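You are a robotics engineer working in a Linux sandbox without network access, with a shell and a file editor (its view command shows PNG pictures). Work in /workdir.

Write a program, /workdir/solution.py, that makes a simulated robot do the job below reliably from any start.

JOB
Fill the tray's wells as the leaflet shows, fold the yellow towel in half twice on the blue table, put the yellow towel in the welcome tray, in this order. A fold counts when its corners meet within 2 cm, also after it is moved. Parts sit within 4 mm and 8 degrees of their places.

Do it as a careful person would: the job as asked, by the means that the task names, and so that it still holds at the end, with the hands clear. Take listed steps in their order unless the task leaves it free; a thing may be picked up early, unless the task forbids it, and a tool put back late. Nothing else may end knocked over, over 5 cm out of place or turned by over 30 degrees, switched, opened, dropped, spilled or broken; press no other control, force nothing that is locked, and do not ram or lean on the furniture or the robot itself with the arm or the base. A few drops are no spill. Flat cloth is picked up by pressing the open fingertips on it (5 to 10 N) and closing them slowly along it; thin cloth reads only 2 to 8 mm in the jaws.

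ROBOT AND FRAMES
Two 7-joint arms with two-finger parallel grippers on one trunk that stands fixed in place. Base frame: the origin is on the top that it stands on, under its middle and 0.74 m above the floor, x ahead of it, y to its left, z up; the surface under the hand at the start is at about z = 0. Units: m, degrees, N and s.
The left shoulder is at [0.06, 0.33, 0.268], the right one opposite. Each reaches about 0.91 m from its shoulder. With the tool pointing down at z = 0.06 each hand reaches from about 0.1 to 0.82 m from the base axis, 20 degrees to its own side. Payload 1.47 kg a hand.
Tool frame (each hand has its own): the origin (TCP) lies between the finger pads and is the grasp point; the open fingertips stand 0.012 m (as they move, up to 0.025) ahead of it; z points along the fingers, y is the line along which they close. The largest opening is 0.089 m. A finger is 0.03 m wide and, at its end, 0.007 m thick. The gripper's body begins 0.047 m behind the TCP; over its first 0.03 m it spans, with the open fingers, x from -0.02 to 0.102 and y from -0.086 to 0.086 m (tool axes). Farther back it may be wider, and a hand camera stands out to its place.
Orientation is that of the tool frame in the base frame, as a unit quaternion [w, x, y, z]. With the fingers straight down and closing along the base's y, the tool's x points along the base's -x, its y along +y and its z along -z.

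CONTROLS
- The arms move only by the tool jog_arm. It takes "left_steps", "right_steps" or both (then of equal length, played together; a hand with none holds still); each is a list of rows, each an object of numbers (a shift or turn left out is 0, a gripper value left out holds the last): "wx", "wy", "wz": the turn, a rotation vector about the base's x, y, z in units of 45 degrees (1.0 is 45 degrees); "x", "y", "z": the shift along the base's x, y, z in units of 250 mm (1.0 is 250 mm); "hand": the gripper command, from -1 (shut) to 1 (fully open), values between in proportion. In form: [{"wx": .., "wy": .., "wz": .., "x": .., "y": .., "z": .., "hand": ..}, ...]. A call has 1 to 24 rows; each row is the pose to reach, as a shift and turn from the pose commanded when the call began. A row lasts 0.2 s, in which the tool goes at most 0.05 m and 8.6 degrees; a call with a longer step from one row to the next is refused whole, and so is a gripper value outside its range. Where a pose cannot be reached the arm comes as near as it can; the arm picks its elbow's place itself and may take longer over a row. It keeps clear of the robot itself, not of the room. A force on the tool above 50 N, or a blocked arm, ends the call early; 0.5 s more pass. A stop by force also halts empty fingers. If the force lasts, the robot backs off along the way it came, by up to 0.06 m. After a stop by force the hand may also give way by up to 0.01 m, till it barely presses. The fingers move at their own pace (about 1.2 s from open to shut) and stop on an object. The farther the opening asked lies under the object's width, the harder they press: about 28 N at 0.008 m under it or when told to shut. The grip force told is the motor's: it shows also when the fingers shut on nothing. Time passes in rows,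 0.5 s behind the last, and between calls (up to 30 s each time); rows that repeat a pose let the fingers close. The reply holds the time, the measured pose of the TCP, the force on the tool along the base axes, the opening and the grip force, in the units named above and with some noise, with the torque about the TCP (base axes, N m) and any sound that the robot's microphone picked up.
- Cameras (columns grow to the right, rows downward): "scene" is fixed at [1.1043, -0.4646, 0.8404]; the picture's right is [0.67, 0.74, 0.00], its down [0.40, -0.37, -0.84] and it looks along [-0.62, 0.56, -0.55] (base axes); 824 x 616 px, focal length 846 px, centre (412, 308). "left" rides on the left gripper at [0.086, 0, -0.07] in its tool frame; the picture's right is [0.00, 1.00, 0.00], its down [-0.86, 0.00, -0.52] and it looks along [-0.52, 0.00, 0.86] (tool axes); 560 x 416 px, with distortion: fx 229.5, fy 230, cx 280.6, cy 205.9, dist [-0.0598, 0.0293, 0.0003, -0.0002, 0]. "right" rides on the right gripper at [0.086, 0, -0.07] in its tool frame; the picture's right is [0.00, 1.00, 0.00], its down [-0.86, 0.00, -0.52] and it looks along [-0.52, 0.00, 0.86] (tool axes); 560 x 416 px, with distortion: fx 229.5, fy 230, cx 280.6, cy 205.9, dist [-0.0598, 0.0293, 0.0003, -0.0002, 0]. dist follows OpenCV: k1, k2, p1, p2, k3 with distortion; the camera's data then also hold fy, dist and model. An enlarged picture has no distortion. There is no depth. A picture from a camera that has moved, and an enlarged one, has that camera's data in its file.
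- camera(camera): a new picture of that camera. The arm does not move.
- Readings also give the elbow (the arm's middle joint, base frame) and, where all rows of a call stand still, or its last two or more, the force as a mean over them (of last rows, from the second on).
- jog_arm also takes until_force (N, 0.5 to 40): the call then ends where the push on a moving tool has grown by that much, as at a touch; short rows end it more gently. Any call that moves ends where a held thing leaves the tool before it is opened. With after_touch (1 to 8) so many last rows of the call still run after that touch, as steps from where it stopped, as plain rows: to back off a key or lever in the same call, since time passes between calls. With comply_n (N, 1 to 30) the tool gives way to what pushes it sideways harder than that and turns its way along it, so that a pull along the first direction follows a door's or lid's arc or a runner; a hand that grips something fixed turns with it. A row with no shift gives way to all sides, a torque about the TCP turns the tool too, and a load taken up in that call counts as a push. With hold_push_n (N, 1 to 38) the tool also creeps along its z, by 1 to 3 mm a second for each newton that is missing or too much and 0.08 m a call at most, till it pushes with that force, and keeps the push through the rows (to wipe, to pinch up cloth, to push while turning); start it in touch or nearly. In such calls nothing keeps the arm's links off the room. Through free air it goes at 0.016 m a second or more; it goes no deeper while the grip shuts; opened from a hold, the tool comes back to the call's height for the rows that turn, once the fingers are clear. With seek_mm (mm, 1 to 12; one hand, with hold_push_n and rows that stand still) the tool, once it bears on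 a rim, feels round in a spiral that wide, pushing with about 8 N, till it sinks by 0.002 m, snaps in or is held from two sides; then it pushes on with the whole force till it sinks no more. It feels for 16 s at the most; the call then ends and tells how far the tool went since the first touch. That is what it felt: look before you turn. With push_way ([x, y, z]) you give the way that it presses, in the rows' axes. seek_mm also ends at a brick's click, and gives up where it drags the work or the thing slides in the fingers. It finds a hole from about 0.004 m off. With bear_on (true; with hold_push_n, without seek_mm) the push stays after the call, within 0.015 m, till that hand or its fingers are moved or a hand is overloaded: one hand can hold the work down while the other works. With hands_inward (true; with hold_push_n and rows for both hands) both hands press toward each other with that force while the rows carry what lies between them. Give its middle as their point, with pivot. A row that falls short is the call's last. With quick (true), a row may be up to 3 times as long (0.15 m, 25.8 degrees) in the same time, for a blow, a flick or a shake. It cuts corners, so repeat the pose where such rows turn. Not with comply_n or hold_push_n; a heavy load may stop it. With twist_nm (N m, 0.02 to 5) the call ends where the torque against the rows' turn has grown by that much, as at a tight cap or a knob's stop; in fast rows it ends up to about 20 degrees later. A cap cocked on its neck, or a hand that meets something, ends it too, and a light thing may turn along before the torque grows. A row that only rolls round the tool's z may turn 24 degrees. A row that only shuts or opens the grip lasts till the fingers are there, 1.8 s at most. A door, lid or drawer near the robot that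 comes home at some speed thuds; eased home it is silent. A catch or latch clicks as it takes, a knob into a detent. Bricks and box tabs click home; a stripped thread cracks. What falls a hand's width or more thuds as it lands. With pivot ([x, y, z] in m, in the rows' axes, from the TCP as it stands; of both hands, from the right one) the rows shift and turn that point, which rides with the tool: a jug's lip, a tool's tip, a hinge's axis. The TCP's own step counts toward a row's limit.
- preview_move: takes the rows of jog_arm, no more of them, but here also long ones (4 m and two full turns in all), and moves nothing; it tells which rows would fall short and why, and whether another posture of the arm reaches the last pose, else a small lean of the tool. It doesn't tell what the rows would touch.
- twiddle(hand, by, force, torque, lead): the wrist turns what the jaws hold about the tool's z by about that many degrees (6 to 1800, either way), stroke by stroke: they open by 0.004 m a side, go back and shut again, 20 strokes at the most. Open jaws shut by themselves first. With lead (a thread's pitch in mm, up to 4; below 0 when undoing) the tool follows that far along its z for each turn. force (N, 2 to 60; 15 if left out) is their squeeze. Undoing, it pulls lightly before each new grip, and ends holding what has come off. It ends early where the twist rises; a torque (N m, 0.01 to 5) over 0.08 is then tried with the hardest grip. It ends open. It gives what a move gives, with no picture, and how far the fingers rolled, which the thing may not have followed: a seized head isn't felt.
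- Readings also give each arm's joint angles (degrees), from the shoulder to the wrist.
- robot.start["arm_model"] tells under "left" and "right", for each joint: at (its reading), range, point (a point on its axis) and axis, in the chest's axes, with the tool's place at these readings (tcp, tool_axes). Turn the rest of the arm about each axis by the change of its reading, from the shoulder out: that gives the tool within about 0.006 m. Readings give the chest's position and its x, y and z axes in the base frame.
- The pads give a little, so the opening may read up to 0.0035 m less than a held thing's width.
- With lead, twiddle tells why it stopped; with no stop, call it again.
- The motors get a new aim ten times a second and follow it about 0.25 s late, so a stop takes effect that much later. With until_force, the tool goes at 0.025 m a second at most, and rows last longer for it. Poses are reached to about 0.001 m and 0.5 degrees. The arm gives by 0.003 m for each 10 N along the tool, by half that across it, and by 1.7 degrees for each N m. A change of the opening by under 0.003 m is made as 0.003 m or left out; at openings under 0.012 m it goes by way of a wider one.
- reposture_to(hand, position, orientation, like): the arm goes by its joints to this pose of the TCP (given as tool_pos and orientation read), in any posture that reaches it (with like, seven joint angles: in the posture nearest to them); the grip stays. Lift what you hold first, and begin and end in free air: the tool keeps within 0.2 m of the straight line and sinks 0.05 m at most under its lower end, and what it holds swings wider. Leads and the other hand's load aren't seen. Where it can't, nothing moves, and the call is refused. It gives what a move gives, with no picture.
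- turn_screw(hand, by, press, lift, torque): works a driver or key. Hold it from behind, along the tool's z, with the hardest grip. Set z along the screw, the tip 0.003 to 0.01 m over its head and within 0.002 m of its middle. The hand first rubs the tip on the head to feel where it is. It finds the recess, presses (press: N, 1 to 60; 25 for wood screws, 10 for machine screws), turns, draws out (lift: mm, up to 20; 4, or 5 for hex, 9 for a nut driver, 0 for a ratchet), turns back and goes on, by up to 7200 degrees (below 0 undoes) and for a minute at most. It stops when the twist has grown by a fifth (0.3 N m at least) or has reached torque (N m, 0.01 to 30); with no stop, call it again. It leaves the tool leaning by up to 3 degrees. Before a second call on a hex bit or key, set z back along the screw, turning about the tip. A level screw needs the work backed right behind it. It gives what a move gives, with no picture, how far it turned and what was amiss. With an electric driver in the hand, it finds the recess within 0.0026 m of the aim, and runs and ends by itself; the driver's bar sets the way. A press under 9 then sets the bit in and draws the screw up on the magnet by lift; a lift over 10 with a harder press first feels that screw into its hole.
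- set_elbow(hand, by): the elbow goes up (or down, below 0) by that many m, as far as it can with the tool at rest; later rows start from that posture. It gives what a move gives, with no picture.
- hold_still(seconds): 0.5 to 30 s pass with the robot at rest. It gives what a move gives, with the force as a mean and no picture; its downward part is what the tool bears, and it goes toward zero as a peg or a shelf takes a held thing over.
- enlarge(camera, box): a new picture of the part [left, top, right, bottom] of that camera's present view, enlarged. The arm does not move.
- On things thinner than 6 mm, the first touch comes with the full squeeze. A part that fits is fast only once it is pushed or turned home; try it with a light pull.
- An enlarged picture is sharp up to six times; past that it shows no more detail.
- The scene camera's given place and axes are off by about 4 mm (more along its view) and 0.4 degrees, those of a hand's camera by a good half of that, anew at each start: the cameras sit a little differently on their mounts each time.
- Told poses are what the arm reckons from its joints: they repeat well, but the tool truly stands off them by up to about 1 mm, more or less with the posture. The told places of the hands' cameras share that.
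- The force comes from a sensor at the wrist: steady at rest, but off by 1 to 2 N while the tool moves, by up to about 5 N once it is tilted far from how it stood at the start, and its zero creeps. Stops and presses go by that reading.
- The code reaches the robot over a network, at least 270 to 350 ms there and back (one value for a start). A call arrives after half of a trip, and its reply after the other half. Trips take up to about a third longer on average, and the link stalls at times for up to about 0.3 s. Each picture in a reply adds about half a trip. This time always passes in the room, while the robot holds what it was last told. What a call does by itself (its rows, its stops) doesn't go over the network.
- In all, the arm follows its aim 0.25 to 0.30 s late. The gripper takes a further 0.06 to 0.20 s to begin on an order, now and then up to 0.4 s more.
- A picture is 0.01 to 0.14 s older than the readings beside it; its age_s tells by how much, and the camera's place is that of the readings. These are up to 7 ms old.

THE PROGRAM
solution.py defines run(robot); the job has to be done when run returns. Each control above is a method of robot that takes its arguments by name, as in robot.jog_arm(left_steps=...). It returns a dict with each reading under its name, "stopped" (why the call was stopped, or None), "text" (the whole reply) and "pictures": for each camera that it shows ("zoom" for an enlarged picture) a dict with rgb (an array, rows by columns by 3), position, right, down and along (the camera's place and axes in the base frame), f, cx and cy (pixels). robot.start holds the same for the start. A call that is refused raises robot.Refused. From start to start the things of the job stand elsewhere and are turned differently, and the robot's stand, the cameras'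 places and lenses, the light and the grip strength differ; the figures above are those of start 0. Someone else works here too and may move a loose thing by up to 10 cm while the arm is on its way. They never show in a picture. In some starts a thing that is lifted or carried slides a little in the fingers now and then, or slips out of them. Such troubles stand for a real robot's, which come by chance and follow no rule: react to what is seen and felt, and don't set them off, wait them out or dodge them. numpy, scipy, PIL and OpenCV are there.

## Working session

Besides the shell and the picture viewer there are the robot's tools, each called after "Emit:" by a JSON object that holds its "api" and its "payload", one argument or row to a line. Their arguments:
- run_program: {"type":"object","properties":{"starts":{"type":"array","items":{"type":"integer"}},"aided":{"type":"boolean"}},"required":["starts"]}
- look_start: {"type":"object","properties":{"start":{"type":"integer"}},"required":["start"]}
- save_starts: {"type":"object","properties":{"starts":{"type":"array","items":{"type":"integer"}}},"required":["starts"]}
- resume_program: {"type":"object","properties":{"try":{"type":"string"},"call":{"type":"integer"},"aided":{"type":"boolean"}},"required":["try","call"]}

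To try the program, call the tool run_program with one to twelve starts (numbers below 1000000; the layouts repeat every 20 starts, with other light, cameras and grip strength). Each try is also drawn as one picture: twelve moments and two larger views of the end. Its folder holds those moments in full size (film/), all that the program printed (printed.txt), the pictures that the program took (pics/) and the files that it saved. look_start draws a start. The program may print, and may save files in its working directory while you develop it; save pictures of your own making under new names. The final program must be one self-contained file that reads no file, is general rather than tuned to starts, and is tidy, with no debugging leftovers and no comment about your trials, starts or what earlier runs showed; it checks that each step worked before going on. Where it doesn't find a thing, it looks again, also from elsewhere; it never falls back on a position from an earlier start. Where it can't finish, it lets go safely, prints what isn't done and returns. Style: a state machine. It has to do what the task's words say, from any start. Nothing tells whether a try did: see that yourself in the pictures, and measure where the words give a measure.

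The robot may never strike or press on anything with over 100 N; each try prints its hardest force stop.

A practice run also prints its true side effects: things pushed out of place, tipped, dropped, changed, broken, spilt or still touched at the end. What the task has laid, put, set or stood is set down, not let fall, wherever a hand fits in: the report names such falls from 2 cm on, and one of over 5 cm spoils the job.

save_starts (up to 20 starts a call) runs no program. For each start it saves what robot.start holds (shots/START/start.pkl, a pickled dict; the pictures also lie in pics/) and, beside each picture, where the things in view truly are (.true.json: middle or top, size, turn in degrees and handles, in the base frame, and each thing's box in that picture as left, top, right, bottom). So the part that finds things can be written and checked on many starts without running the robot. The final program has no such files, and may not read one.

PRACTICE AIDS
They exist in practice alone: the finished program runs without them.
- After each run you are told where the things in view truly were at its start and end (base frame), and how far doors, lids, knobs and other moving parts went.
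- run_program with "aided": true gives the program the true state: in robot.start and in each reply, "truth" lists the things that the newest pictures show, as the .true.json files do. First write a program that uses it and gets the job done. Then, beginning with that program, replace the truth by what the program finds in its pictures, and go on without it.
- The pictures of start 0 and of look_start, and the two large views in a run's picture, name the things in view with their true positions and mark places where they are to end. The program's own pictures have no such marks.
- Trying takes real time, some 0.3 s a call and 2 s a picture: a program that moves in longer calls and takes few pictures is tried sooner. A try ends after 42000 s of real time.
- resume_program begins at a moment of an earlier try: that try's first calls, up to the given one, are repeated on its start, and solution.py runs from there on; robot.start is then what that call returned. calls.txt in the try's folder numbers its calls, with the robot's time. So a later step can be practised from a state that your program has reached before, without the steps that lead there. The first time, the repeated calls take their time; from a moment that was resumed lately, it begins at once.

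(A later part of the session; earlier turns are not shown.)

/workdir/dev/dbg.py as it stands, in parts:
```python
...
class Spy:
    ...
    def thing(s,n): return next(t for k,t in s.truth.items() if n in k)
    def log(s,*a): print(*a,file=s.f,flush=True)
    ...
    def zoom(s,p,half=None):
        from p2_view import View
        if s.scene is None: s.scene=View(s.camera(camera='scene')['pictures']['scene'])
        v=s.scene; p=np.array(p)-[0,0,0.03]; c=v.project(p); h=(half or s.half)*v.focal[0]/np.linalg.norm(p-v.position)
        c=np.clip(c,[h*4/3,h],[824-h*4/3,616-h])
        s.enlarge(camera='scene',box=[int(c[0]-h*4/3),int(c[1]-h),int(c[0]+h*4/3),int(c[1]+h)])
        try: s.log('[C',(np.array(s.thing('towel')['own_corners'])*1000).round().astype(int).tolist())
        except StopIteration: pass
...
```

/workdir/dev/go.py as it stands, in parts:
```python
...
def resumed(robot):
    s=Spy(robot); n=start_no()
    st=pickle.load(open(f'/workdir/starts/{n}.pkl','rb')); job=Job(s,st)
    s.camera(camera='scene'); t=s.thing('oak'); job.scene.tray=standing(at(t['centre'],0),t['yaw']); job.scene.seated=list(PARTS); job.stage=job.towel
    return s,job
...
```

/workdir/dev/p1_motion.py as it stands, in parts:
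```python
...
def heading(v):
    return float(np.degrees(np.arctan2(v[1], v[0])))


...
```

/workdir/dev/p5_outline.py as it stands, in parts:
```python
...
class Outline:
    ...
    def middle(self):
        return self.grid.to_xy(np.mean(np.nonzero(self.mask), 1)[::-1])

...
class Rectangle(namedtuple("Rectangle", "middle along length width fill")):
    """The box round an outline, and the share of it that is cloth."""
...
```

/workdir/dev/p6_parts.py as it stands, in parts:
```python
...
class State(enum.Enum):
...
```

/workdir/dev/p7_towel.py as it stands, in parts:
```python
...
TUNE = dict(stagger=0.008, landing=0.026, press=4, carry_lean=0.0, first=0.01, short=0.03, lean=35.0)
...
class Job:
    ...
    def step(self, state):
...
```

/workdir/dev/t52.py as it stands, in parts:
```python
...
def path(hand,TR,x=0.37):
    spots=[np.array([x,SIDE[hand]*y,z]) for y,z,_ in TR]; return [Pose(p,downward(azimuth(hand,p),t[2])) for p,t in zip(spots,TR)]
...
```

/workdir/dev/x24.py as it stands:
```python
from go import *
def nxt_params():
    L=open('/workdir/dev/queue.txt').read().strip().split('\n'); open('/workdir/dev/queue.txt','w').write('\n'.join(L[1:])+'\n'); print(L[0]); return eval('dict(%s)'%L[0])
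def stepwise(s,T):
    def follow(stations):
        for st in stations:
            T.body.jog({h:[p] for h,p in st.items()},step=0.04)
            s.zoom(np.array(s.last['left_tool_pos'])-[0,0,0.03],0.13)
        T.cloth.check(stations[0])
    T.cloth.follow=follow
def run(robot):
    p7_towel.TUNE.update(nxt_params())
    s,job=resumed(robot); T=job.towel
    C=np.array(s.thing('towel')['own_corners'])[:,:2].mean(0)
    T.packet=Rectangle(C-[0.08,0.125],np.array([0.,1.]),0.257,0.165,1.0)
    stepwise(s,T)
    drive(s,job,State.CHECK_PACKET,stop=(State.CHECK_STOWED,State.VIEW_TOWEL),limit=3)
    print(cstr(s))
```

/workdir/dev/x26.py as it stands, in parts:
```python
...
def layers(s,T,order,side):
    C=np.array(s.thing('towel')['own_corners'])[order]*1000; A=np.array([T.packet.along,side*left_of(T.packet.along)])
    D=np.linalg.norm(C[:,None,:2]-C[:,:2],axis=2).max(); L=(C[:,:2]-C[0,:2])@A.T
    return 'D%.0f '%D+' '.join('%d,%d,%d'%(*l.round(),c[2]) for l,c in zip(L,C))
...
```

```bash
cd /workdir; cat dev/p1_motion.py
```

```text
import contextlib
import copy
import enum
import itertools
from collections import Counter, namedtuple

import cv2
import numpy as np
from scipy import ndimage
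from scipy.optimize import least_squares
from scipy.spatial import ConvexHull
from scipy.spatial.transform import Rotation

# ----------------------------------------------------------------------------
# Geometry
# ----------------------------------------------------------------------------

HANDS = ("left", "right")
OTHER = {"left": "right", "right": "left"}
SIDE = {"left": 1.0, "right": -1.0}
SHOULDER = {"left": np.array([0.06, 0.33]), "right": np.array([0.06, -0.33])}
FULL_OPENING = 0.089
TABLE_FRONT = 0.51
ELBOW_MIN_X = -0.03          # farther back, the elbow would meet the wall
AMPLE = 0.008                # the margin of a posture that is sure to work
UP = np.array([0.0, 0.0, 1.0])

Pose = namedtuple("Pose", "p R")


class Setback(Exception):
    """A step did not work; the state machine looks again and retries."""


class OutOfReach(Setback):
    """An arm cannot make a move."""


def wrap(angle, period=360.0):
    return (angle + period / 2) % period - period / 2


def heading(v):
    return float(np.degrees(np.arctan2(v[1], v[0])))


def direction(angle):
    return np.array([np.cos(np.radians(angle)), np.sin(np.radians(angle))])


def unit(v):
    return np.asarray(v, float) / max(np.linalg.norm(v), 1e-12)


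def at(xy, z):
    return np.array([xy[0], xy[1], z], float)


def turn(vector):
    """Rotation matrix of a rotation vector in degrees."""
    return Rotation.from_rotvec(vector, degrees=True).as_matrix()


def turn_between(R0, R1):
    """Rotation vector (degrees) that takes orientation R0 to R1."""
    return Rotation.from_matrix(R1 @ R0.T).as_rotvec(degrees=True)


def orientation_of(quaternion):
    w, x, y, z = quaternion
    return Rotation.from_quat([x, y, z, w]).as_matrix()


def downward(yaw, pitch=0.0, roll=0.0):
    """Fingers down, the camera side (tool x) toward yaw; pitch swings the tips to that side."""
    c, s = direction(yaw)
    level = np.array([[c, s, 0.0], [s, -c, 0.0], [0.0, 0.0, -1.0]])
    return level @ turn([0.0, pitch, 0.0]) @ turn([roll, 0.0, 0.0])


PARKED = {"left": Pose(np.array([0.43, 0.58, 0.32]), downward(0.0)),
          "right": Pose(np.array([0.33, -0.62, 0.32]), downward(-45.0))}


def compose(a, b):
    return Pose(a.p + a.R @ b.p, a.R @ b.R)


def inverse(a):
    return Pose(-a.R.T @ a.p, a.R.T)


def placed(pose, points):
    return pose.p + np.asarray(points) @ pose.R.T


def standing(p, yaw):
    return Pose(np.asarray(p, float), turn([0.0, 0.0, yaw]))


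def raised(pose, by):
    return Pose(pose.p + by * UP, pose.R)


def azimuth(hand, p):
    return heading(np.asarray(p)[:2] - SHOULDER[hand])


def tip_reach(opening):
    """How far the fingertips stand ahead of the TCP at this opening."""
    sine = -0.151 + opening / 0.11
    return 0.025 - 0.055 * (0.9885 - np.sqrt(1 - sine ** 2))


def rows_between(a, b, step, swing=7.5):
    angle = np.linalg.norm(turn_between(a.R, b.R))
    return max(1, int(np.ceil(max(np.linalg.norm(b.p - a.p) / step, angle / swing))))


def line(a, b, step=0.04, rows=None):
    """Poses along the straight way from a to b, without a."""
    rows = rows or rows_between(a, b, step)
    spin = turn_between(a.R, b.R)
    return [Pose(a.p + (b.p - a.p) * k / rows, turn(spin * k / rows) @ a.R) for k in range(1, rows + 1)]


def polyline(poses, step=0.04):
    return [pose for a, b in zip(poses, poses[1:]) for pose in line(a, b, step)]


def arc(hand, a, b, wide=False):
    """A way from a to b round the shoulder that never winds the wrist past its stop.

    It keeps back from the table's front, unless it is to go wide round the arm's base.
    """
    def polar(pose):
        lean = Rotation.align_vectors([pose.R[:, 2]], [-UP])[0]
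        angle = azimuth(hand, pose.p)
        wrist = wrap(heading(lean.inv().apply(pose.R[:, 0])) - angle)
        radius = np.linalg.norm(pose.p[:2] - SHOULDER[hand])
        return np.array([angle, radius, pose.p[2], wrist, *lean.as_rotvec(degrees=True)])

    first, last = polar(a), polar(b)
    swing = abs(last[0] - first[0])

    def pose_at(u):
        c = first + (last - first) * u
        radius = c[1] + max(0.0, (0.42 if wide else 0.33) - c[1]) * min(1.0, 4 * u, 4 * (1 - u)) * (swing > 25.0 or wide)
        if not wide:
            front = max(0.41, a.p[0] - swing * u / 200.0, b.p[0] - swing * (1 - u) / 200.0)
            radius = min(radius, (front - SHOULDER[hand][0]) / max(direction(c[0])[0], 0.1))
        return Pose(at(SHOULDER[hand] + radius * direction(c[0]), c[2]), turn(c[4:]) @ downward(c[0] + c[3]))

    fine = [pose_at(u) for u in np.linspace(0, 1, 41)]
    effort = [max(np.linalg.norm(n.p - m.p) / 0.045, np.linalg.norm(turn_between(m.R, n.R)) / 7.5, 1e-6)
              for m, n in zip(fine, fine[1:])]
    total = np.concatenate([[0.0], np.cumsum(effort)])
    marks = np.linspace(0, total[-1], int(np.ceil(total[-1])) + 1)[1:]
    return [pose_at(u) for u in np.interp(marks, total, np.linspace(0, 1, 41))]


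def staging(hand, pose):
    """A free pose on the way to or from this one, where the arm can change its posture."""
    angle = azimuth(hand, pose.p)
    free = SIDE[hand] * np.clip(SIDE[hand] * angle, -25.0, 45.0)
    return Pose(at(SHOULDER[hand] + 0.44 * direction(free), max(pose.p[2], 0.26)), turn([0.0, 0.0, free - angle]) @ pose.R)


def way_in(hand, path):
    free = staging(hand, path[0])
    return [free] + arc(hand, free, path[0]) + path[1:]


# ----------------------------------------------------------------------------
# Arms
# ----------------------------------------------------------------------------

# Balls (x, y, z, radius; tool frame) that cover the gripper's body, its camera and the wrist.
HAND_BALLS = np.array([[0.0, 0.0, -0.085, 0.04], [0.0, 0.0, -0.14, 0.047], [0.0, 0.0, -0.2, 0.048],
                       [0.0, 0.0, -0.255, 0.052], [0.078, 0.0, -0.072, 0.026], [-0.038, 0.0, -0.11, 0.028],
                       [0.0, 0.052, -0.062, 0.024], [0.0, -0.052, -0.062, 0.024]])
FINGER_BALLS = np.array([[0.0, 0.038, -0.013, 0.03], [0.0, -0.038, -0.013, 0.03]])
# The cylinders round the arms' bases that the robot keeps its hands out of.
GUARDS = np.array([[*SHOULDER[hand], 0.078, 0.32] for hand in HANDS])


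def pillar_gaps(points, pillars):
    """Distances of points from upright cylinders (x, y, radius, top) that stand on the table."""
    across = np.linalg.norm(points[..., None, :2] - pillars[:, :2], axis=-1) - pillars[:, 2]
    above = points[..., None, 2] - pillars[:, 3]
    return np.where(above > 0, np.hypot(np.maximum(across, 0.0), above), across).min(-1)


def furniture_gaps(points):
    """Distances of points from the table, the walls, the arms' bases, the camera post and the leaflet."""
    x, y, z = np.moveaxis(points, -1, 0)
    feet = np.array([[0.02, 0.0, 0.043, 0.1], [*SHOULDER["left"], 0.052, 0.32], [*SHOULDER["right"], 0.052, 0.32],
                     [*SHOULDER["left"], 0.066, 0.012], [*SHOULDER["right"], 0.066, 0.012]])
    post = np.hypot(x - 0.018 + 0.16 * z, y) - 0.017
    leaflet = np.maximum(0.834 * (x - 0.047) + 0.551 * z, 0.39 - y)
    table = np.maximum(z, x - TABLE_FRONT)
    return np.min([table, x + 0.17, 1.04 - y, pillar_gaps(points, feet), post, leaflet], 0)


class ArmModel:
    """Foresees an arm's joints along a path, for many postures at once."""

    def __init__(self, hand, model, chest):
        self.hand = hand
        self.zero = np.array(model["at"])
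        self.limits = np.array(model["range"])
        self.points = np.array(model["point"]) + chest
        self.axes = np.array([unit(axis) for axis in model["axis"]])
        self.tcp = np.array(model["tcp"]) + chest
        self.tool = Rotation.from_matrix(np.array(model["tool_axes"]).T).as_matrix()
        self.cross = np.array([np.cross(np.eye(3), axis) for axis in self.axes])
        self.neighbour = None    # the balls that cover the other arm

    def forward(self, q):
        """Joint points, joint axes, TCP and tool orientation for postures q (n by 7)."""
        angles = np.radians(q - self.zero)[:, :, None, None]
        spins = np.eye(3) + np.sin(angles) * self.cross + (1 - np.cos(angles)) * (self.cross @ self.cross)
        R, shift = np.tile(np.eye(3), (len(q), 1, 1)), np.zeros((len(q), 3))
        points, axes = [], []
        for j in range(7):
            points.append(R @ self.points[j] + shift)
            axes.append(R @ self.axes[j])
            R = R @ spins[:, j]
            shift = points[-1] - R @ self.points[j]
        return np.stack(points, 1), np.stack(axes, 1), R @ self.tcp + shift, R @ self.tool

    def solve(self, q, pose, rounds=2, keep_first=False):
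        """Least joint motion from q toward the pose, as the arm itself moves; also the miss."""
        q = q.copy()
        for done in range(rounds + 1):
            points, axes, tcp, R = self.forward(q)
            error = np.hstack([pose.p - tcp, Rotation.from_matrix(pose.R @ R.transpose(0, 2, 1)).as_rotvec()])
            if done == rounds:
                return q, np.linalg.norm(error * [1, 1, 1, 0.1, 0.1, 0.1], axis=1)
            Jt = np.concatenate([np.cross(axes, tcp[:, None] - points), axes], 2)
            if keep_first:
                Jt[:, 0] = 0.0
            gram = Jt.transpose(0, 2, 1) @ Jt + 1e-6 * np.eye(6)
            step = np.degrees(Jt @ np.linalg.solve(gram, error[..., None]))[..., 0]
            q += step / np.maximum(1.0, np.abs(step).max(1, keepdims=True) / 25.0)

    def balls(self, q):
        """Centres and radii of balls that cover the hand, the forearm and the upper arm, and the elbow."""
        points, axes, tcp, R = self.forward(q)
        shoulder, elbow, wrist = points[:, None, 1], points[:, None, 3], points[:, None, 5]
        hand = np.vstack([FINGER_BALLS, HAND_BALLS])
        centres = [tcp[:, None] + hand[:, :3] @ R.transpose(0, 2, 1),
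                   wrist + SIDE[self.hand] * np.arange(0.0, 0.31, 0.06)[:, None] * axes[:, None, 4],
                   elbow + np.linspace(0.0, 0.8, 5)[:, None] * (shoulder - elbow),
                   shoulder + np.array([[-0.07], [0.07]]) * axes[:, None, 1]]
        return np.hstack(centres), np.concatenate([hand[:, 3], [0.058] * 6, [0.08] * 5, [0.05] * 2]), points

    def margin(self, q):
        """Room (m) left to the furniture, the other arm and the joint stops; below 0 there is none."""
        centres, radii, points = self.balls(q)
        elbow, hand, lower = points[:, 3], slice(0, 10), slice(2, 16)
        room = 2 * (furniture_gaps(centres[:, lower]) - radii[lower]).min(1) - 0.012
        others, other_radii = self.neighbour
        apart = (np.linalg.norm(centres[:, :, None] - others, axis=3) - radii[:, None] - other_radii).min((1, 2))
        guard = np.minimum((pillar_gaps(centres[:, hand], GUARDS) - radii[hand]).min(1), apart - 0.025)
        wall = np.minimum(elbow[:, 0] - ELBOW_MIN_X, points[:, 2, 0] - ELBOW_MIN_X + 0.04)
        post = np.hypot(elbow[:, 0] - 0.02 + 0.16 * elbow[:, 2], elbow[:, 1]) - 0.085
        stops = np.minimum(q - self.limits[:, 0], self.limits[:, 1] - q).min(1)
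        stretch = q[:, 3] - 32.0
        height = elbow[:, 2] - np.where(elbow[:, 1] > 0.4, 0.38, 0.28)
        return np.min([room, AMPLE + 0.4 * guard, wall, post, height, (stops - 1.5) * 0.004, stretch * 0.002], 0)

    def postures(self, pose):
        """Elbow-up postures that reach the pose, with the elbow swung to various sides."""
        sign = -SIDE[self.hand]
        toward = azimuth(self.hand, pose.p - 0.25 * pose.R[:, 2])
        swings = np.arange(-105.0, 106.0, 15.0)
        q = np.zeros((len(swings), 7))
        q[:] = [0.0, -15.0, 0.0, 115.0, 0.0, 70.0, -sign * wrap(heading(pose.R[:, 1]) + 90.0 - toward)]
        q[:, 0], q[:, 2] = sign * (toward + swings), -sign * swings * 0.8
        q, miss = self.solve(q, pose, rounds=14, keep_first=True)
        q[:, 6] = wrap(q[:, 6])
        return q[(miss < 0.001) & (self.margin(q) > 0) & (np.abs(q[:, 4]) < 120) & (q[:, 5] > 5)]

    def trace(self, q, path):
        """The postures at the end of a jogged path and the least margin on the way."""
        margin = np.full(len(q), 1.0)
        for pose in path:
            q, miss = self.solve(q, pose)
            margin = np.minimum(margin, np.where(miss < 0.004, self.margin(q), -1.0))
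        return q, margin

    def good_postures(self, path, near, spare=0.0):
        """The postures at path[0] from which the rest can be jogged, the safest first."""
        q = self.postures(path[0])
        if not len(q):
            return q
        margin = np.minimum(self.margin(q), self.trace(q, path[1:])[1])
        merit = np.minimum(margin, 0.04) - 5e-5 * np.abs(q - near).sum(1) - 1e-4 * np.abs(q[:, 4])
        return q[[k for k in np.argsort(-merit) if margin[k] > spare]]

    def halfway(self, q0, q1):
        """The posture half way between two, with the tool brought up to their height."""
        _, _, (a, middle, b), turns = self.forward(np.linspace(q0, q1, 3))
        return self.solve((q0 + q1)[None] / 2, Pose(at(middle, max(middle[2], (a[2] + b[2]) / 2)), turns[1]), rounds=6)[0][0]

    def joint_route(self, q0, q1):
        """Postures to pass on a joint move from q0 to q1 that stays high and off the wall, or None."""
        allowed = min(0.0, self.margin(q0[None])[0]) - 0.004
        ends = self.forward(np.array([q0, q1]))[2]
        floor = max(min(0.19, ends[0, 2] - 0.005), ends[:, 2].min() - 0.06)
        toward = np.mean([azimuth(self.hand, p) for p in ends])
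        stretched = np.array([-SIDE[self.hand] * toward, 5.0, 0.0, 85.0, 0.0, 90.0, (q0[6] + q1[6]) / 2])

        def leg(a, b, splits):
            q = np.linspace(a, b, 17)
            tcp = self.forward(q)[2]
            if (self.margin(q).min() >= allowed and tcp[:, 2].min() >= max(floor, tcp[[0, -1], 2].min() - 0.035)
                    and np.linalg.norm(tcp - np.linspace(tcp[0], tcp[-1], 17), axis=1).max() <= 0.15):
                return [b]
            return via(a, self.halfway(a, b), b, splits - 1) if splits else None

        def via(a, middle, b, splits):
            first = leg(a, middle, splits)
            second = first and leg(middle, b, splits)
            return second and first + second

        return leg(q0, q1, 1) or via(q0, stretched, q1, 1) or via(q0, stretched, q1, 2)


class Body:
    """The robot's controls, in base-frame poses and openings."""

    def __init__(self, robot):
        self.robot = robot
        self.state = robot.start
        chest = np.array(robot.start["chest position"])
        self.arms = {hand: ArmModel(hand, robot.start["arm_model"][hand], chest) for hand in HANDS}
        self.side_by_side = False    # while the hands move together, only the other arm's shoulder is in the way

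    def is_parked(self, hand):
        return np.linalg.norm(self.pose(hand).p - PARKED[hand].p) < 0.02

    def arm(self, hand, alone=False):
        """The hand's arm model, with the other arm where it is now. Of an arm that will move, only the shoulder counts."""
        centres, radii, _ = self.arms[OTHER[hand]].balls(self.joints(OTHER[hand])[None])
        will_move = self.side_by_side or (alone and not self.is_parked(OTHER[hand]))
        some = slice(-2, None) if will_move else slice(None)
        self.arms[hand].neighbour = centres[0, some], radii[some]
        return self.arms[hand]

    def call(self, control, **arguments):
        try:
            reply = getattr(self.robot, control)(**arguments)
        except self.robot.Refused as refusal:
            raise OutOfReach(f"{control} was refused: {refusal}") from None
        if "left_tool_pos" in reply:
            self.state = reply
        return reply

    def pose(self, hand):
        return Pose(np.array(self.state[hand + "_tool_pos"]), orientation_of(self.state[hand + "_orientation"]))

    def joints(self, hand):
        return np.array(self.state[hand + "_joint angles"])

    def opening(self, hand):
        return self.state[hand + "_opening"]

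    def grip_force(self, hand):
        return self.state[hand + "_grasp_force"]

    def force(self, hand):
        return np.array(self.state[hand + "_ft_force"])

    def rows(self, hand, path, opening=None, here=None):
        here, rows, spin = here or self.pose(hand), [], np.zeros(3)
        for pose in path:
            short = turn_between(here.R, pose.R)
            spin = min((short, short - 360.0 * unit(short)), key=lambda way: np.linalg.norm(way - spin))
            values = np.concatenate([(pose.p - here.p) / 0.25, spin / 45.0])
            rows.append(dict(zip(("x", "y", "z", "wx", "wy", "wz"), values.tolist())))
            if opening is not None:
                rows[-1]["hand"] = self.grip_value(opening)
        return rows

    @staticmethod
    def grip_value(opening):
        return float(np.clip(2 * opening / FULL_OPENING - 1, -1, 1))

    def jog(self, paths, opening=None, step=0.048, **options):
        """Plays the hands' paths together, in rows no longer than `step`. True if an until_force touch ended them."""
        fine = {hand: [self.pose(hand)] for hand in paths}
        for k in range(max(map(len, paths.values()))):
            aims = {hand: path[min(k, len(path) - 1)] for hand, path in paths.items()}
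            rows = max(rows_between(fine[hand][-1], pose, step, 8.0) for hand, pose in aims.items())
            for hand, pose in aims.items():
                fine[hand] += line(fine[hand][-1], pose, rows=rows)
        for first in range(1, max(map(len, fine.values())), 24):
            parts = {hand: path[first:first + 24] for hand, path in fine.items()}
            steps = {hand + "_steps": self.rows(hand, part, opening, fine[hand][first - 1]) for hand, part in parts.items()}
            stopped = self.call("jog_arm", **steps, **options)["stopped"]
            if stopped and "until_force" in options and "as was asked" in stopped:
                return True
            if stopped:
                raise Setback(stopped.split(";")[0])
            for hand, part in parts.items():
                if np.linalg.norm(self.pose(hand).p - part[-1].p) > 0.012:
                    raise OutOfReach(f"the {hand} hand fell short of its aim")
        return False

    def move(self, targets, opening=None, step=0.04, **options):
        """Straight moves of one or both hands that end together."""
        return self.jog({hand: [pose] for hand, pose in targets.items()}, opening, step, **options)

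    def shifted(self, hand, shift):
        here = self.pose(hand)
        return Pose(here.p + shift, here.R)

    def grip(self, hands, opening):
        self.call("jog_arm", **{hand + "_steps": [{"hand": self.grip_value(opening)}] for hand in hands})

    def can_do(self, hand, path, spare=AMPLE):
        """Whether the arm can come in to path[0] and jog the rest in one posture, once the other is out of the way."""
        return len(self.arm(hand, alone=True).good_postures(way_in(hand, path), self.joints(hand), spare)) > 0

    def can_jog(self, hand, path, ask=True):
        """Whether the arm can jog this path from its present posture."""
        arm, q = self.arm(hand), self.joints(hand)[None]
        if arm.trace(q, path)[1][0] < min(0.0, arm.margin(q)[0] - 0.003):
            return False
        if not ask or self.side_by_side:
            return True
        some = [path[k] for k in np.unique(np.linspace(0, len(path) - 1, 24).round().astype(int))]
        reply = self.call("preview_move", **{hand + "_steps": self.rows(hand, some)})
        return "fall short" not in reply["text"]

    def route(self, hand, plan):
        """A path to plan[0] that leaves the arm fit for the rest of the plan; it may change its posture first."""
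        for wide in (False, True):
            path = arc(hand, self.pose(hand), plan[0], wide)
            if self.can_jog(hand, path + plan):
                return path
        way, tried = way_in(hand, plan), []
        for goal in self.arm(hand).good_postures(way, self.joints(hand)):
            if len(tried) < 4 and all(np.abs(goal - other).max() > 25.0 for other in tried):
                tried.append(goal)
                if self.reposture(hand, goal) and self.can_jog(hand, way):
                    return way[:len(way) - len(plan) + 1]
        raise OutOfReach(f"the {hand} arm has no safe way there")

    def travel(self, plans, opening=None):
        """Takes each hand through free air to plan[0], in a posture fit for the rest of its plan."""
        self.jog({hand: self.route(hand, plan) for hand, plan in plans.items()}, opening)

    def come_clear(self, hand):
        """Jogs toward a free place, as far as the present posture allows."""
        here = self.pose(hand)
        free = staging(hand, here)
        if np.linalg.norm(here.p - free.p) < 0.1 and here.p[2] > 0.2:
            return
        above = Pose(at(here.p, free.p[2]), here.R)
        ways = [arc(hand, here, free), line(here, above) + arc(hand, above, free)]
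        parts = [way[:n] for way in ways for n in range(1, len(way) + 1) if self.can_jog(hand, way[:n], ask=False)]
        if parts:
            self.jog({hand: max(parts, key=lambda part: 3 * part[-1].p[2] - np.linalg.norm(part[-1].p - free.p))})

    def reposture(self, hand, goal):
        """Goes by the joints to this posture, from a free place. True if it got there."""
        self.come_clear(hand)
        arm = self.arm(hand)
        route, splits = arm.joint_route(self.joints(hand), goal), 3
        if route is None:
            return False
        while route:
            _, _, (p,), (R,) = arm.forward(route[0][None])
            x, y, z, w = Rotation.from_matrix(R).as_quat().tolist()
            try:
                reply = self.call("reposture_to", hand=hand, position=p.tolist(), orientation=[w, x, y, z], like=route[0].tolist())
            except OutOfReach:
                if not splits:
                    return False
                route, splits = [(self.joints(hand) + route[0]) / 2] + route, splits - 1
                continue
            if reply["stopped"]:
                raise Setback(reply["stopped"].split(";")[0])
            route.pop(0)
        return True
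```

```bash
cd /workdir; cat > dev/x27.py <<'EOF'
from go import *
from x24 import nxt_params
from x26 import layers
def run(robot):
    P=nxt_params(); fine=P.pop('fine',0); p7_towel.TUNE.update(P)
    s,job=resumed(robot); T=job.towel; body=job.body
    C=np.array(s.thing('towel')['own_corners']); order=np.argsort(C[:,2]); C=C[:,:2].mean(0)
    side=P.get('side',-1)
    T.packet=Rectangle(C-[0.08,-0.125*side],np.array([0.,-1.*side]),0.257,0.165,1.0)
    print('pre',layers(s,T,order,side))
    state=State.CHECK_PACKET
    follow=T.cloth.follow; jog=body.jog
    def near(): s.zoom(np.array(s.last['left_tool_pos'])-[0.03,0,0.02],0.12)
    def stepwise(stations):
        for st in stations:
            follow([st]); s.zoom(np.array(s.last['left_tool_pos'])-[0,0,0.06],0.17); print(' ',s.n,s.last['left_opening'],layers(s,T,order,side))
    close=T.cloth.close_on_end
    def closing(g): near(); close(g); near(); print('grip',s.n,s.last['left_opening'],layers(s,T,order,side))
    if fine: T.cloth.follow=stepwise
    T.cloth.close_on_end=closing
    try:
      for k in range(9):
        s.log('#',state.name,s.n); nxt=job.step(state)
        if state is not State.CHECK_PACKET: s.zoom(at(T.packet.middle,0.03),0.16)
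        print(s.n,state.name,'>',nxt.name,layers(s,T,order,side),T.packet.middle.round(3),round(heading(T.packet.along)),round(time.time()-s.t0))
        if nxt in (State.DONE,State.VIEW_TOWEL,State.RECOVER): break
        state=nxt
    except Exception: print(traceback.format_exc()[-900:])
EOF
cat > solution.py <<'EOF'
import sys
sys.path.insert(0,'/workdir/dev')
from x27 import run
EOF
echo "fine=1" > dev/queue.txt; sed -n 240,252p runs/037_start13/calls.txt; grep -n "^#" runs/037_start13/log.txt | tail -8; grep -n "^#" runs/045_start25/log.txt | tail -12; sed -n 255,263p runs/045_start25/calls.txt
```

```text
240 455.6 s jog_arm
241 457.8 s jog_arm
242 458.2 s preview_move
243 460.6 s jog_arm
244 460.9 s camera
245 461.6 s preview_move
246 463.4 s jog_arm
247 463.7 s camera
248 464.2 s enlarge
249 466.1 s jog_arm
250 467.9 s reposture_to
251 469.7 s reposture_to
252 470.0 s preview_move
213:# SPREAD 181
226:# VIEW_TOWEL 193
230:# FIRST_FOLD 196
253:# CHECK_STRIP 218
262:# SECOND_FOLD 226
278:# CHECK_PACKET 241
286:# STOW 248
308:# CHECK_STOWED 269
197:# VIEW_TOWEL 172
201:# DRAW_OUT 175
217:# VIEW_TOWEL 190
221:# SPREAD 193
235:# VIEW_TOWEL 206
239:# FIRST_FOLD 209
263:# CHECK_STRIP 232
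272:# SECOND_FOLD 240
284:# CHECK_PACKET 251
299:# STOW 265
316:# CHECK_STOWED 281
327:# STOW 290
255 484.4 s preview_move
256 488.2 s jog_arm
257 488.6 s camera
258 489.3 s preview_move
259 491.9 s jog_arm
260 492.2 s camera
261 492.8 s enlarge
262 493.3 s preview_move
263 495.5 s jog_arm
```

Emit:
{"api": "resume_program", "payload": {
  "try": "037_start13",
  "call": 248,
  "aided": true
}}

```text
start 13: the program ran to its end; ended at 546 s after 59 calls; force stops 0; side effects: none; picture: runs/046_start13/film.png
truly, at the start (base frame, m): oak welcome tray middle [0.267, 0.703, 0.017], turned 8.0 degrees; blue tooth tumbler middle [0.44, -0.139, 0.043], turned -30.0 degrees; little shampoo bottle middle [0.325, -0.061, 0.039], turned 120.0 degrees; little gel bottle middle [0.428, 0.031, 0.043], turned 80.0 degrees; little lotion bottle middle [0.353, -0.204, 0.046], turned -16.0 degrees; wrapped rose soap middle [0.476, 0.057, 0.031], turned 74.0 degrees; yellow towel middle [0.368, 0.191, 0.023], its own corners [[0.289, 0.127, 0.009], [0.384, 0.276, 0.003], [0.38, 0.21, 0.065], [0.447, 0.05, 0.003]], 25% lying open; welcome tray top [0.305, 0.709, 0.006], turned 8.0 degrees
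truly, at the end (base frame, m): oak welcome tray middle [0.267, 0.703, 0.017], turned 8.0 degrees; blue tooth tumbler middle [0.148, 0.803, 0.049], turned -46.0 degrees; little shampoo bottle middle [0.157, 0.738, 0.045], turned 105.0 degrees; little gel bottle middle [0.165, 0.685, 0.049], turned 18.0 degrees; little lotion bottle middle [0.172, 0.633, 0.052], turned -36.0 degrees; wrapped rose soap middle [0.179, 0.579, 0.037], turned 9.0 degrees; yellow towel middle [0.308, 0.724, 0.018], its own corners [[0.357, 0.845, 0.03], [0.353, 0.852, 0.009], [0.346, 0.858, 0.015], [0.363, 0.845, 0.019]], 26% lying open; blue table top [0.17, 0.3, 0.0], turned 90.0 degrees; welcome tray top [0.305, 0.709, 0.006], turned 8.0 degrees; welcome tray leaflet middle [-0.057, 0.731, 0.133], turned 89.0 degrees
fine=1
pre D8 0,0,3 7,-3,8 1,3,12 0,-3,21
packet: 0.256 by 0.169, fill 0.92
4 CHECK_PACKET > SLIDE D8 0,0,3 7,-3,8 1,3,12 0,-3,21 [0.388 0.133] 89 10
15 SLIDE > CHECK_PACKET D11 0,0,0 7,-4,4 1,5,10 -1,-1,21 [0.417 0.17 ] 0 102
packet: 0.261 by 0.164, fill 0.92
18 CHECK_PACKET > STOW D11 0,0,0 7,-4,4 1,5,10 -1,-1,21 [0.413 0.166] 3 111
grip 26 0.0108 D19 0,0,25 -1,0,43 -3,8,45 -18,4,61
  28 0.0108 D30 0,0,79 -8,7,102 -13,15,103 -28,10,116
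  30 0.0108 D42 0,0,202 -20,12,221 -25,22,220 -40,14,226
  32 0.0108 D46 0,0,292 -19,1,305 -33,10,302 -46,0,303
  34 0.0108 D59 0,0,395 -36,11,410 -45,20,407 -58,11,409
  41 0.0108 D79 0,0,359 4,33,373 11,63,367 -6,79,365
  43 0.0108 D73 0,0,303 0,28,317 10,54,311 -9,73,309
  45 0.0108 D74 0,0,257 8,35,271 22,55,266 8,74,266
  47 0.0108 D60 0,0,139 10,36,164 25,46,160 17,58,166
  49 0.0108 D48 0,0,61 17,23,95 33,27,92 27,40,104
  51 0.0108 D22 0,0,38 -3,6,57 12,9,53 6,21,67
54 STOW > CHECK_STOWED D21 0,0,9 7,-6,15 -8,9,19 -7,3,30 [0.302 0.711] 98 527
packet: 0.251 by 0.163, fill 0.91
59 CHECK_STOWED > DONE D21 0,0,9 7,-6,15 -8,9,19 -7,3,30 [0.309 0.727] 97 553
```

```bash
cd /workdir; ls runs/046_start13/pics; cat runs/046_start13/log.txt | cut -c1-200; cat dev/mm.py
```

```text
289_zoom.json
289_zoom.png
290_scene.json
290_scene.png
290_scene.true.json
293_left.json
293_left.png
293_left.true.json
298_left.json
298_left.png
298_left.true.json
303_scene.json
303_scene.png
303_scene.true.json
304_zoom.json
304_zoom.png
304_zoom.true.json
307_left.json
307_left.png
307_left.true.json
310_left.json
310_left.png
310_left.true.json
312_zoom.json
312_zoom.png
312_zoom.true.json
315_zoom.json
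315_zoom.png
315_zoom.true.json
317_zoom.json
317_zoom.png
317_zoom.true.json
319_zoom.json
319_zoom.png
319_zoom.true.json
321_zoom.json
321_zoom.png
321_zoom.true.json
323_zoom.json
323_zoom.png
323_zoom.true.json
329_left.json
329_left.png
329_left.true.json
331_zoom.json
331_zoom.png
331_zoom.true.json
333_zoom.json
333_zoom.png
333_zoom.true.json
335_zoom.json
335_zoom.png
335_zoom.true.json
337_zoom.json
337_zoom.png
337_zoom.true.json
339_zoom.json
339_zoom.png
339_zoom.true.json
341_zoom.json
341_zoom.png
341_zoom.true.json
345_zoom.json
345_zoom.png
345_zoom.true.json
349_left.json
349_left.png
349_left.true.json
350_zoom.json
350_zoom.png
350_zoom.true.json
1 t=464/3 camera {'camera': 'scene'} 
# CHECK_PACKET 1
2 t=464/4 preview_move {'left_steps': 6}  every row is in reach
3 t=467/8 jog_arm {'left_steps': 5}  |l [0.4097, 0.1285, 0.2301] o=0.0396 F=[0.2, -0.1, -0.5] e=0.04
4 t=467/10 camera {'camera': 'left'} 
# SLIDE 4
5 t=470/16 reposture_to {'hand': 'left'}  |l [0.4168, 0.1651, 0.2452] o=0.0396 F=[-0.1, -0.2, -0.3] e=0.10
6 t=472/19 reposture_to {'hand': 'left'}  |l [0.4596, 0.1438, 0.2602] o=0.0396 F=[0.5, -0.2, -0.1] e=0.10
7 t=472/20 preview_move {'left_steps': 23}  every row is in reach
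8 t=474/23 jog_arm {'left_steps': 5}  |l [0.3874, 0.1323, 0.1349] o=0.0853 F=[0.4, -0.2, -0.3] e=0.09
9 t=474/25 camera {'camera': 'left'} 
10 t=476/28 jog_arm {'left_steps': 2}  |l [0.3889, 0.133, 0.0549] o=0.0853 F=[-0.2, -0.1, -0.2] e=0.11
11 t=478/39 jog_arm {'left_steps': 10, 'until_force': 3}  |l [0.3889, 0.1327, 0.0304] o=0.0853 F=[0.4, -0.2, 2.5] e=0.11 stopped in row 7 (left hand): the force on the tool changed by as much as was a
12 t=483/88 jog_arm {'left_steps': 20, 'hold_push_n': 4}  |l [0.4176, 0.1693, 0.0286] o=0.0856 F=[-0.6, -0.4, 4.5] e=0.14
13 t=484/98 jog_arm {'left_steps': 3}  |l [0.4171, 0.1705, 0.1275] o=0.0853 F=[0.2, -0.3, -0.3] e=0.09
14 t=484/100 camera {'camera': 'scene'} 
15 t=484/102 enlarge {'camera': 'scene', 'box': [159, 213, 366, 368]} 
[C [[538, 106, 21], [539, 105, 0], [546, 109, 4], [540, 100, 10]]
# CHECK_PACKET 15
16 t=484/103 preview_move {'left_steps': 14}  every row is in reach
17 t=489/110 jog_arm {'left_steps': 13}  |l [0.4473, 0.1697, 0.23] o=0.0853 F=[-0.1, -0.1, -0.4] e=0.11
18 t=489/111 camera {'camera': 'left'} 
# STOW 18
19 t=489/113 preview_move {'left_steps': 24}  every row is in reach
20 t=494/120 jog_arm {'left_steps': 13}  |l [0.5264, 0.1732, 0.0991] o=0.0888 F=[0.3, -0.2, -0.4] e=0.23
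21 t=494/121 camera {'camera': 'left'} 
22 t=498/131 jog_arm {'left_steps': 13}  |l [0.4982, 0.174, 0.0413] o=0.0892 F=[12.6, 0.5, -11.8] e=0.30
23 t=498/135 enlarge {'camera': 'scene', 'box': [165, 249, 322, 366]} 
[C [[534, 104, 27], [539, 107, 5], [544, 109, 16], [538, 101, 16]]
24 t=501/152 jog_arm {'left_steps': 7}  |l [0.5073, 0.1721, 0.0475] o=0.0128 F=[-0.1, -0.3, -0.8] e=0.29
25 t=502/165 jog_arm {'left_steps': 1}  |l [0.5072, 0.1721, 0.0476] o=0.0108 F=[0.1, -0.2, -0.9] e=0.29
26 t=502/169 enlarge {'camera': 'scene', 'box': [159, 248, 317, 366]} 
[C [[510, 107, 61], [528, 112, 25], [527, 112, 43], [525, 104, 45]]
27 t=504/185 jog_arm {'left_steps': 2}  |l [0.4799, 0.1733, 0.1034] o=0.0108 F=[0.1, -0.4, -1.2] e=0.23
28 t=504/190 enlarge {'camera': 'scene', 'box': [123, 218, 349, 387]} 
[C [[482, 108, 116], [509, 120, 79], [501, 113, 102], [497, 104, 103]]
29 t=506/213 jog_arm {'left_steps': 4}  |l [0.3919, 0.1728, 0.2157] o=0.0108 F=[-0.3, -0.5, -1.3] e=0.08
30 t=506/220 enlarge {'camera': 'scene', 'box': [146, 149, 380, 325]} 
[C [[390, 108, 226], [429, 124, 202], [410, 111, 221], [405, 101, 220]]
31 t=508/244 jog_arm {'left_steps': 3}  |l [0.3551, 0.1737, 0.2962] o=0.0108 F=[-0.1, -0.4, -1.1] e=0.03
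32 t=508/249 enlarge {'camera': 'scene', 'box': [151, 103, 393, 284]} 
[C [[334, 108, 303], [380, 111, 292], [361, 109, 305], [348, 99, 302]]
33 t=510/267 jog_arm {'left_steps': 3}  |l [0.3548, 0.1731, 0.4009] o=0.0108 F=[0.5, -0.1, -1.2] e=0.03
34 t=510/272 enlarge {'camera': 'scene', 'box': [134, 47, 389, 238]} 
[C [[336, 107, 409], [393, 121, 395], [358, 108, 410], [349, 98, 407]]
35 t=513/294 jog_arm {'left_steps': 3}  |l [0.4582, 0.1435, 0.4008] o=0.0108 F=[0.4, -0.3, -0.9] e=0.09
36 t=517/330 reposture_to {'hand': 'left'}  |l [0.3707, 0.641, 0.4004] o=0.0108 F=[0.3, -0.4, -0.8] e=0.07
37 t=517/334 preview_move {'left_steps': 22}  every row is in reach
38 t=519/351 jog_arm {'left_steps': 5}  |l [0.2072, 0.695, 0.3995] o=0.0108 F=[0.4, 0.1, -1.0] e=0.04
39 t=519/355 camera {'camera': 'left'} 
40 t=521/373 jog_arm {'left_steps': 3}  |l [0.3093, 0.6667, 0.3659] o=0.0108 F=[0.2, -0.2, -1.1] e=0.05
41 t=521/377 enlarge {'camera': 'scene', 'box': [343, 169, 672, 416]} 
[C [[363, 622, 365], [365, 701, 359], [371, 668, 373], [380, 639, 367]]
42 t=524/398 jog_arm {'left_steps': 3}  |l [0.3217, 0.5656, 0.3087] o=0.0108 F=[0.4, -0.3, -0.9] e=0.01
43 t=524/402 enlarge {'camera': 'scene', 'box': [294, 176, 596, 402]} 
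[C [[376, 522, 309], [381, 595, 303], [383, 567, 317], [394, 542, 311]]
44 t=526/420 jog_arm {'left_steps': 2}  |l [0.3184, 0.5945, 0.2641] o=0.0108 F=[0.2, 0.0, -0.9] e=0.02
45 t=526/423 enlarge {'camera': 'scene', 'box': [312, 207, 607, 429]} 
[C [[381, 559, 266], [369, 632, 257], [379, 598, 271], [394, 578, 266]]
46 t=529/439 jog_arm {'left_steps': 4}  |l [0.3029, 0.6993, 0.1542] o=0.0108 F=[0.6, -0.2, -0.3] e=0.12
47 t=529/444 enlarge {'camera': 'scene', 'box': [372, 289, 650, 498]} 
[C [[372, 679, 166], [352, 736, 139], [364, 701, 164], [380, 692, 160]]
48 t=531/460 jog_arm {'left_steps': 3}  |l [0.2919, 0.7812, 0.0879] o=0.0108 F=[0.8, -1.3, -0.5] e=0.16
49 t=531/465 enlarge {'camera': 'scene', 'box': [416, 343, 683, 543]} 
[C [[361, 777, 104], [332, 815, 61], [350, 793, 95], [366, 790, 92]]
50 t=533/485 jog_arm {'left_steps': 2}  |l [0.2858, 0.8215, 0.0524] o=0.0108 F=[0.6, -1.1, -0.2] e=0.16
51 t=533/491 enlarge {'camera': 'scene', 'box': [438, 370, 699, 565]} 
[C [[355, 821, 67], [348, 842, 38], [345, 836, 57], [360, 834, 53]]
52 t=535/510 jog_arm {'left_steps': 1}  |l [0.286, 0.8214, 0.0526] o=0.0396 F=[0.5, -0.7, -0.3] e=0.16
53 t=537/524 jog_arm {'left_steps': 8}  |l [0.2821, 0.8491, 0.1721] o=0.0396 F=[0.6, -0.9, -0.1] e=0.15
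54 t=537/527 enlarge {'camera': 'scene', 'box': [388, 326, 637, 513]} 
[C [[357, 845, 30], [353, 852, 9], [346, 858, 15], [363, 845, 19]]
# CHECK_STOWED 54
55 t=537/529 preview_move {'left_steps': 24}  every row is in reach
56 t=544/544 jog_arm {'left_steps': 24}  |l [0.3294, 0.7217, 0.2262] o=0.0396 F=[0.3, -0.1, -0.3] e=0.11
57 t=545/548 jog_arm {'left_steps': 2}  |l [0.3315, 0.711, 0.2303] o=0.0396 F=[0.2, -0.2, -0.3] e=0.11
58 t=545/550 camera {'camera': 'left'} 
59 t=545/553 enlarge {'camera': 'scene', 'box': [391, 334, 642, 522]} 
[C [[357, 845, 30], [353, 852, 9], [346, 858, 15], [363, 845, 19]]
import sys,glob,cv2,numpy as np,os
cols=int(sys.argv[1]); fs=[]
for a in sys.argv[2:]:
    run,pat,sl=(a.split('/')+['',':'])[:3]; sl=sl or ':'
    for d in (sorted(glob.glob(f'/workdir/runs/{run}*'),key=lambda d:int(d.split('start')[1])) if run!='last' else sorted(glob.glob('/workdir/runs/*'))[-1:]):
        f=[f for f in sorted(glob.glob(d+'/pics/*.png')) if not os.path.basename(f).startswith('000') and any(p in os.path.basename(f) for p in pat.split(','))]
        try: x=eval('f['+sl+']')
        except IndexError: continue
        fs+=x if isinstance(x,list) else [x]
w=int(os.environ.get('W',1600))//cols; h=w*3//4; ims=[]
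for f in fs:
    im=cv2.resize(cv2.imread(f),(w,h),interpolation=cv2.INTER_AREA); cv2.putText(im,f.split('/')[3].replace('_start','s')+' '+os.path.basename(f)[:-4],(4,16),0,0.5,(0,0,255),1); ims.append(im)
while len(ims)%cols: ims.append(np.zeros_like(ims[0]))
cv2.imwrite('/workdir/view/a.jpg',np.vstack([np.hstack(ims[i:i+cols]) for i in range(0,len(ims),cols)]),[1,88]); print(len(fs))
```

```bash
cd /workdir; W=1680 python3 dev/mm.py 4 046/zoom/1:
```

```text
15
```

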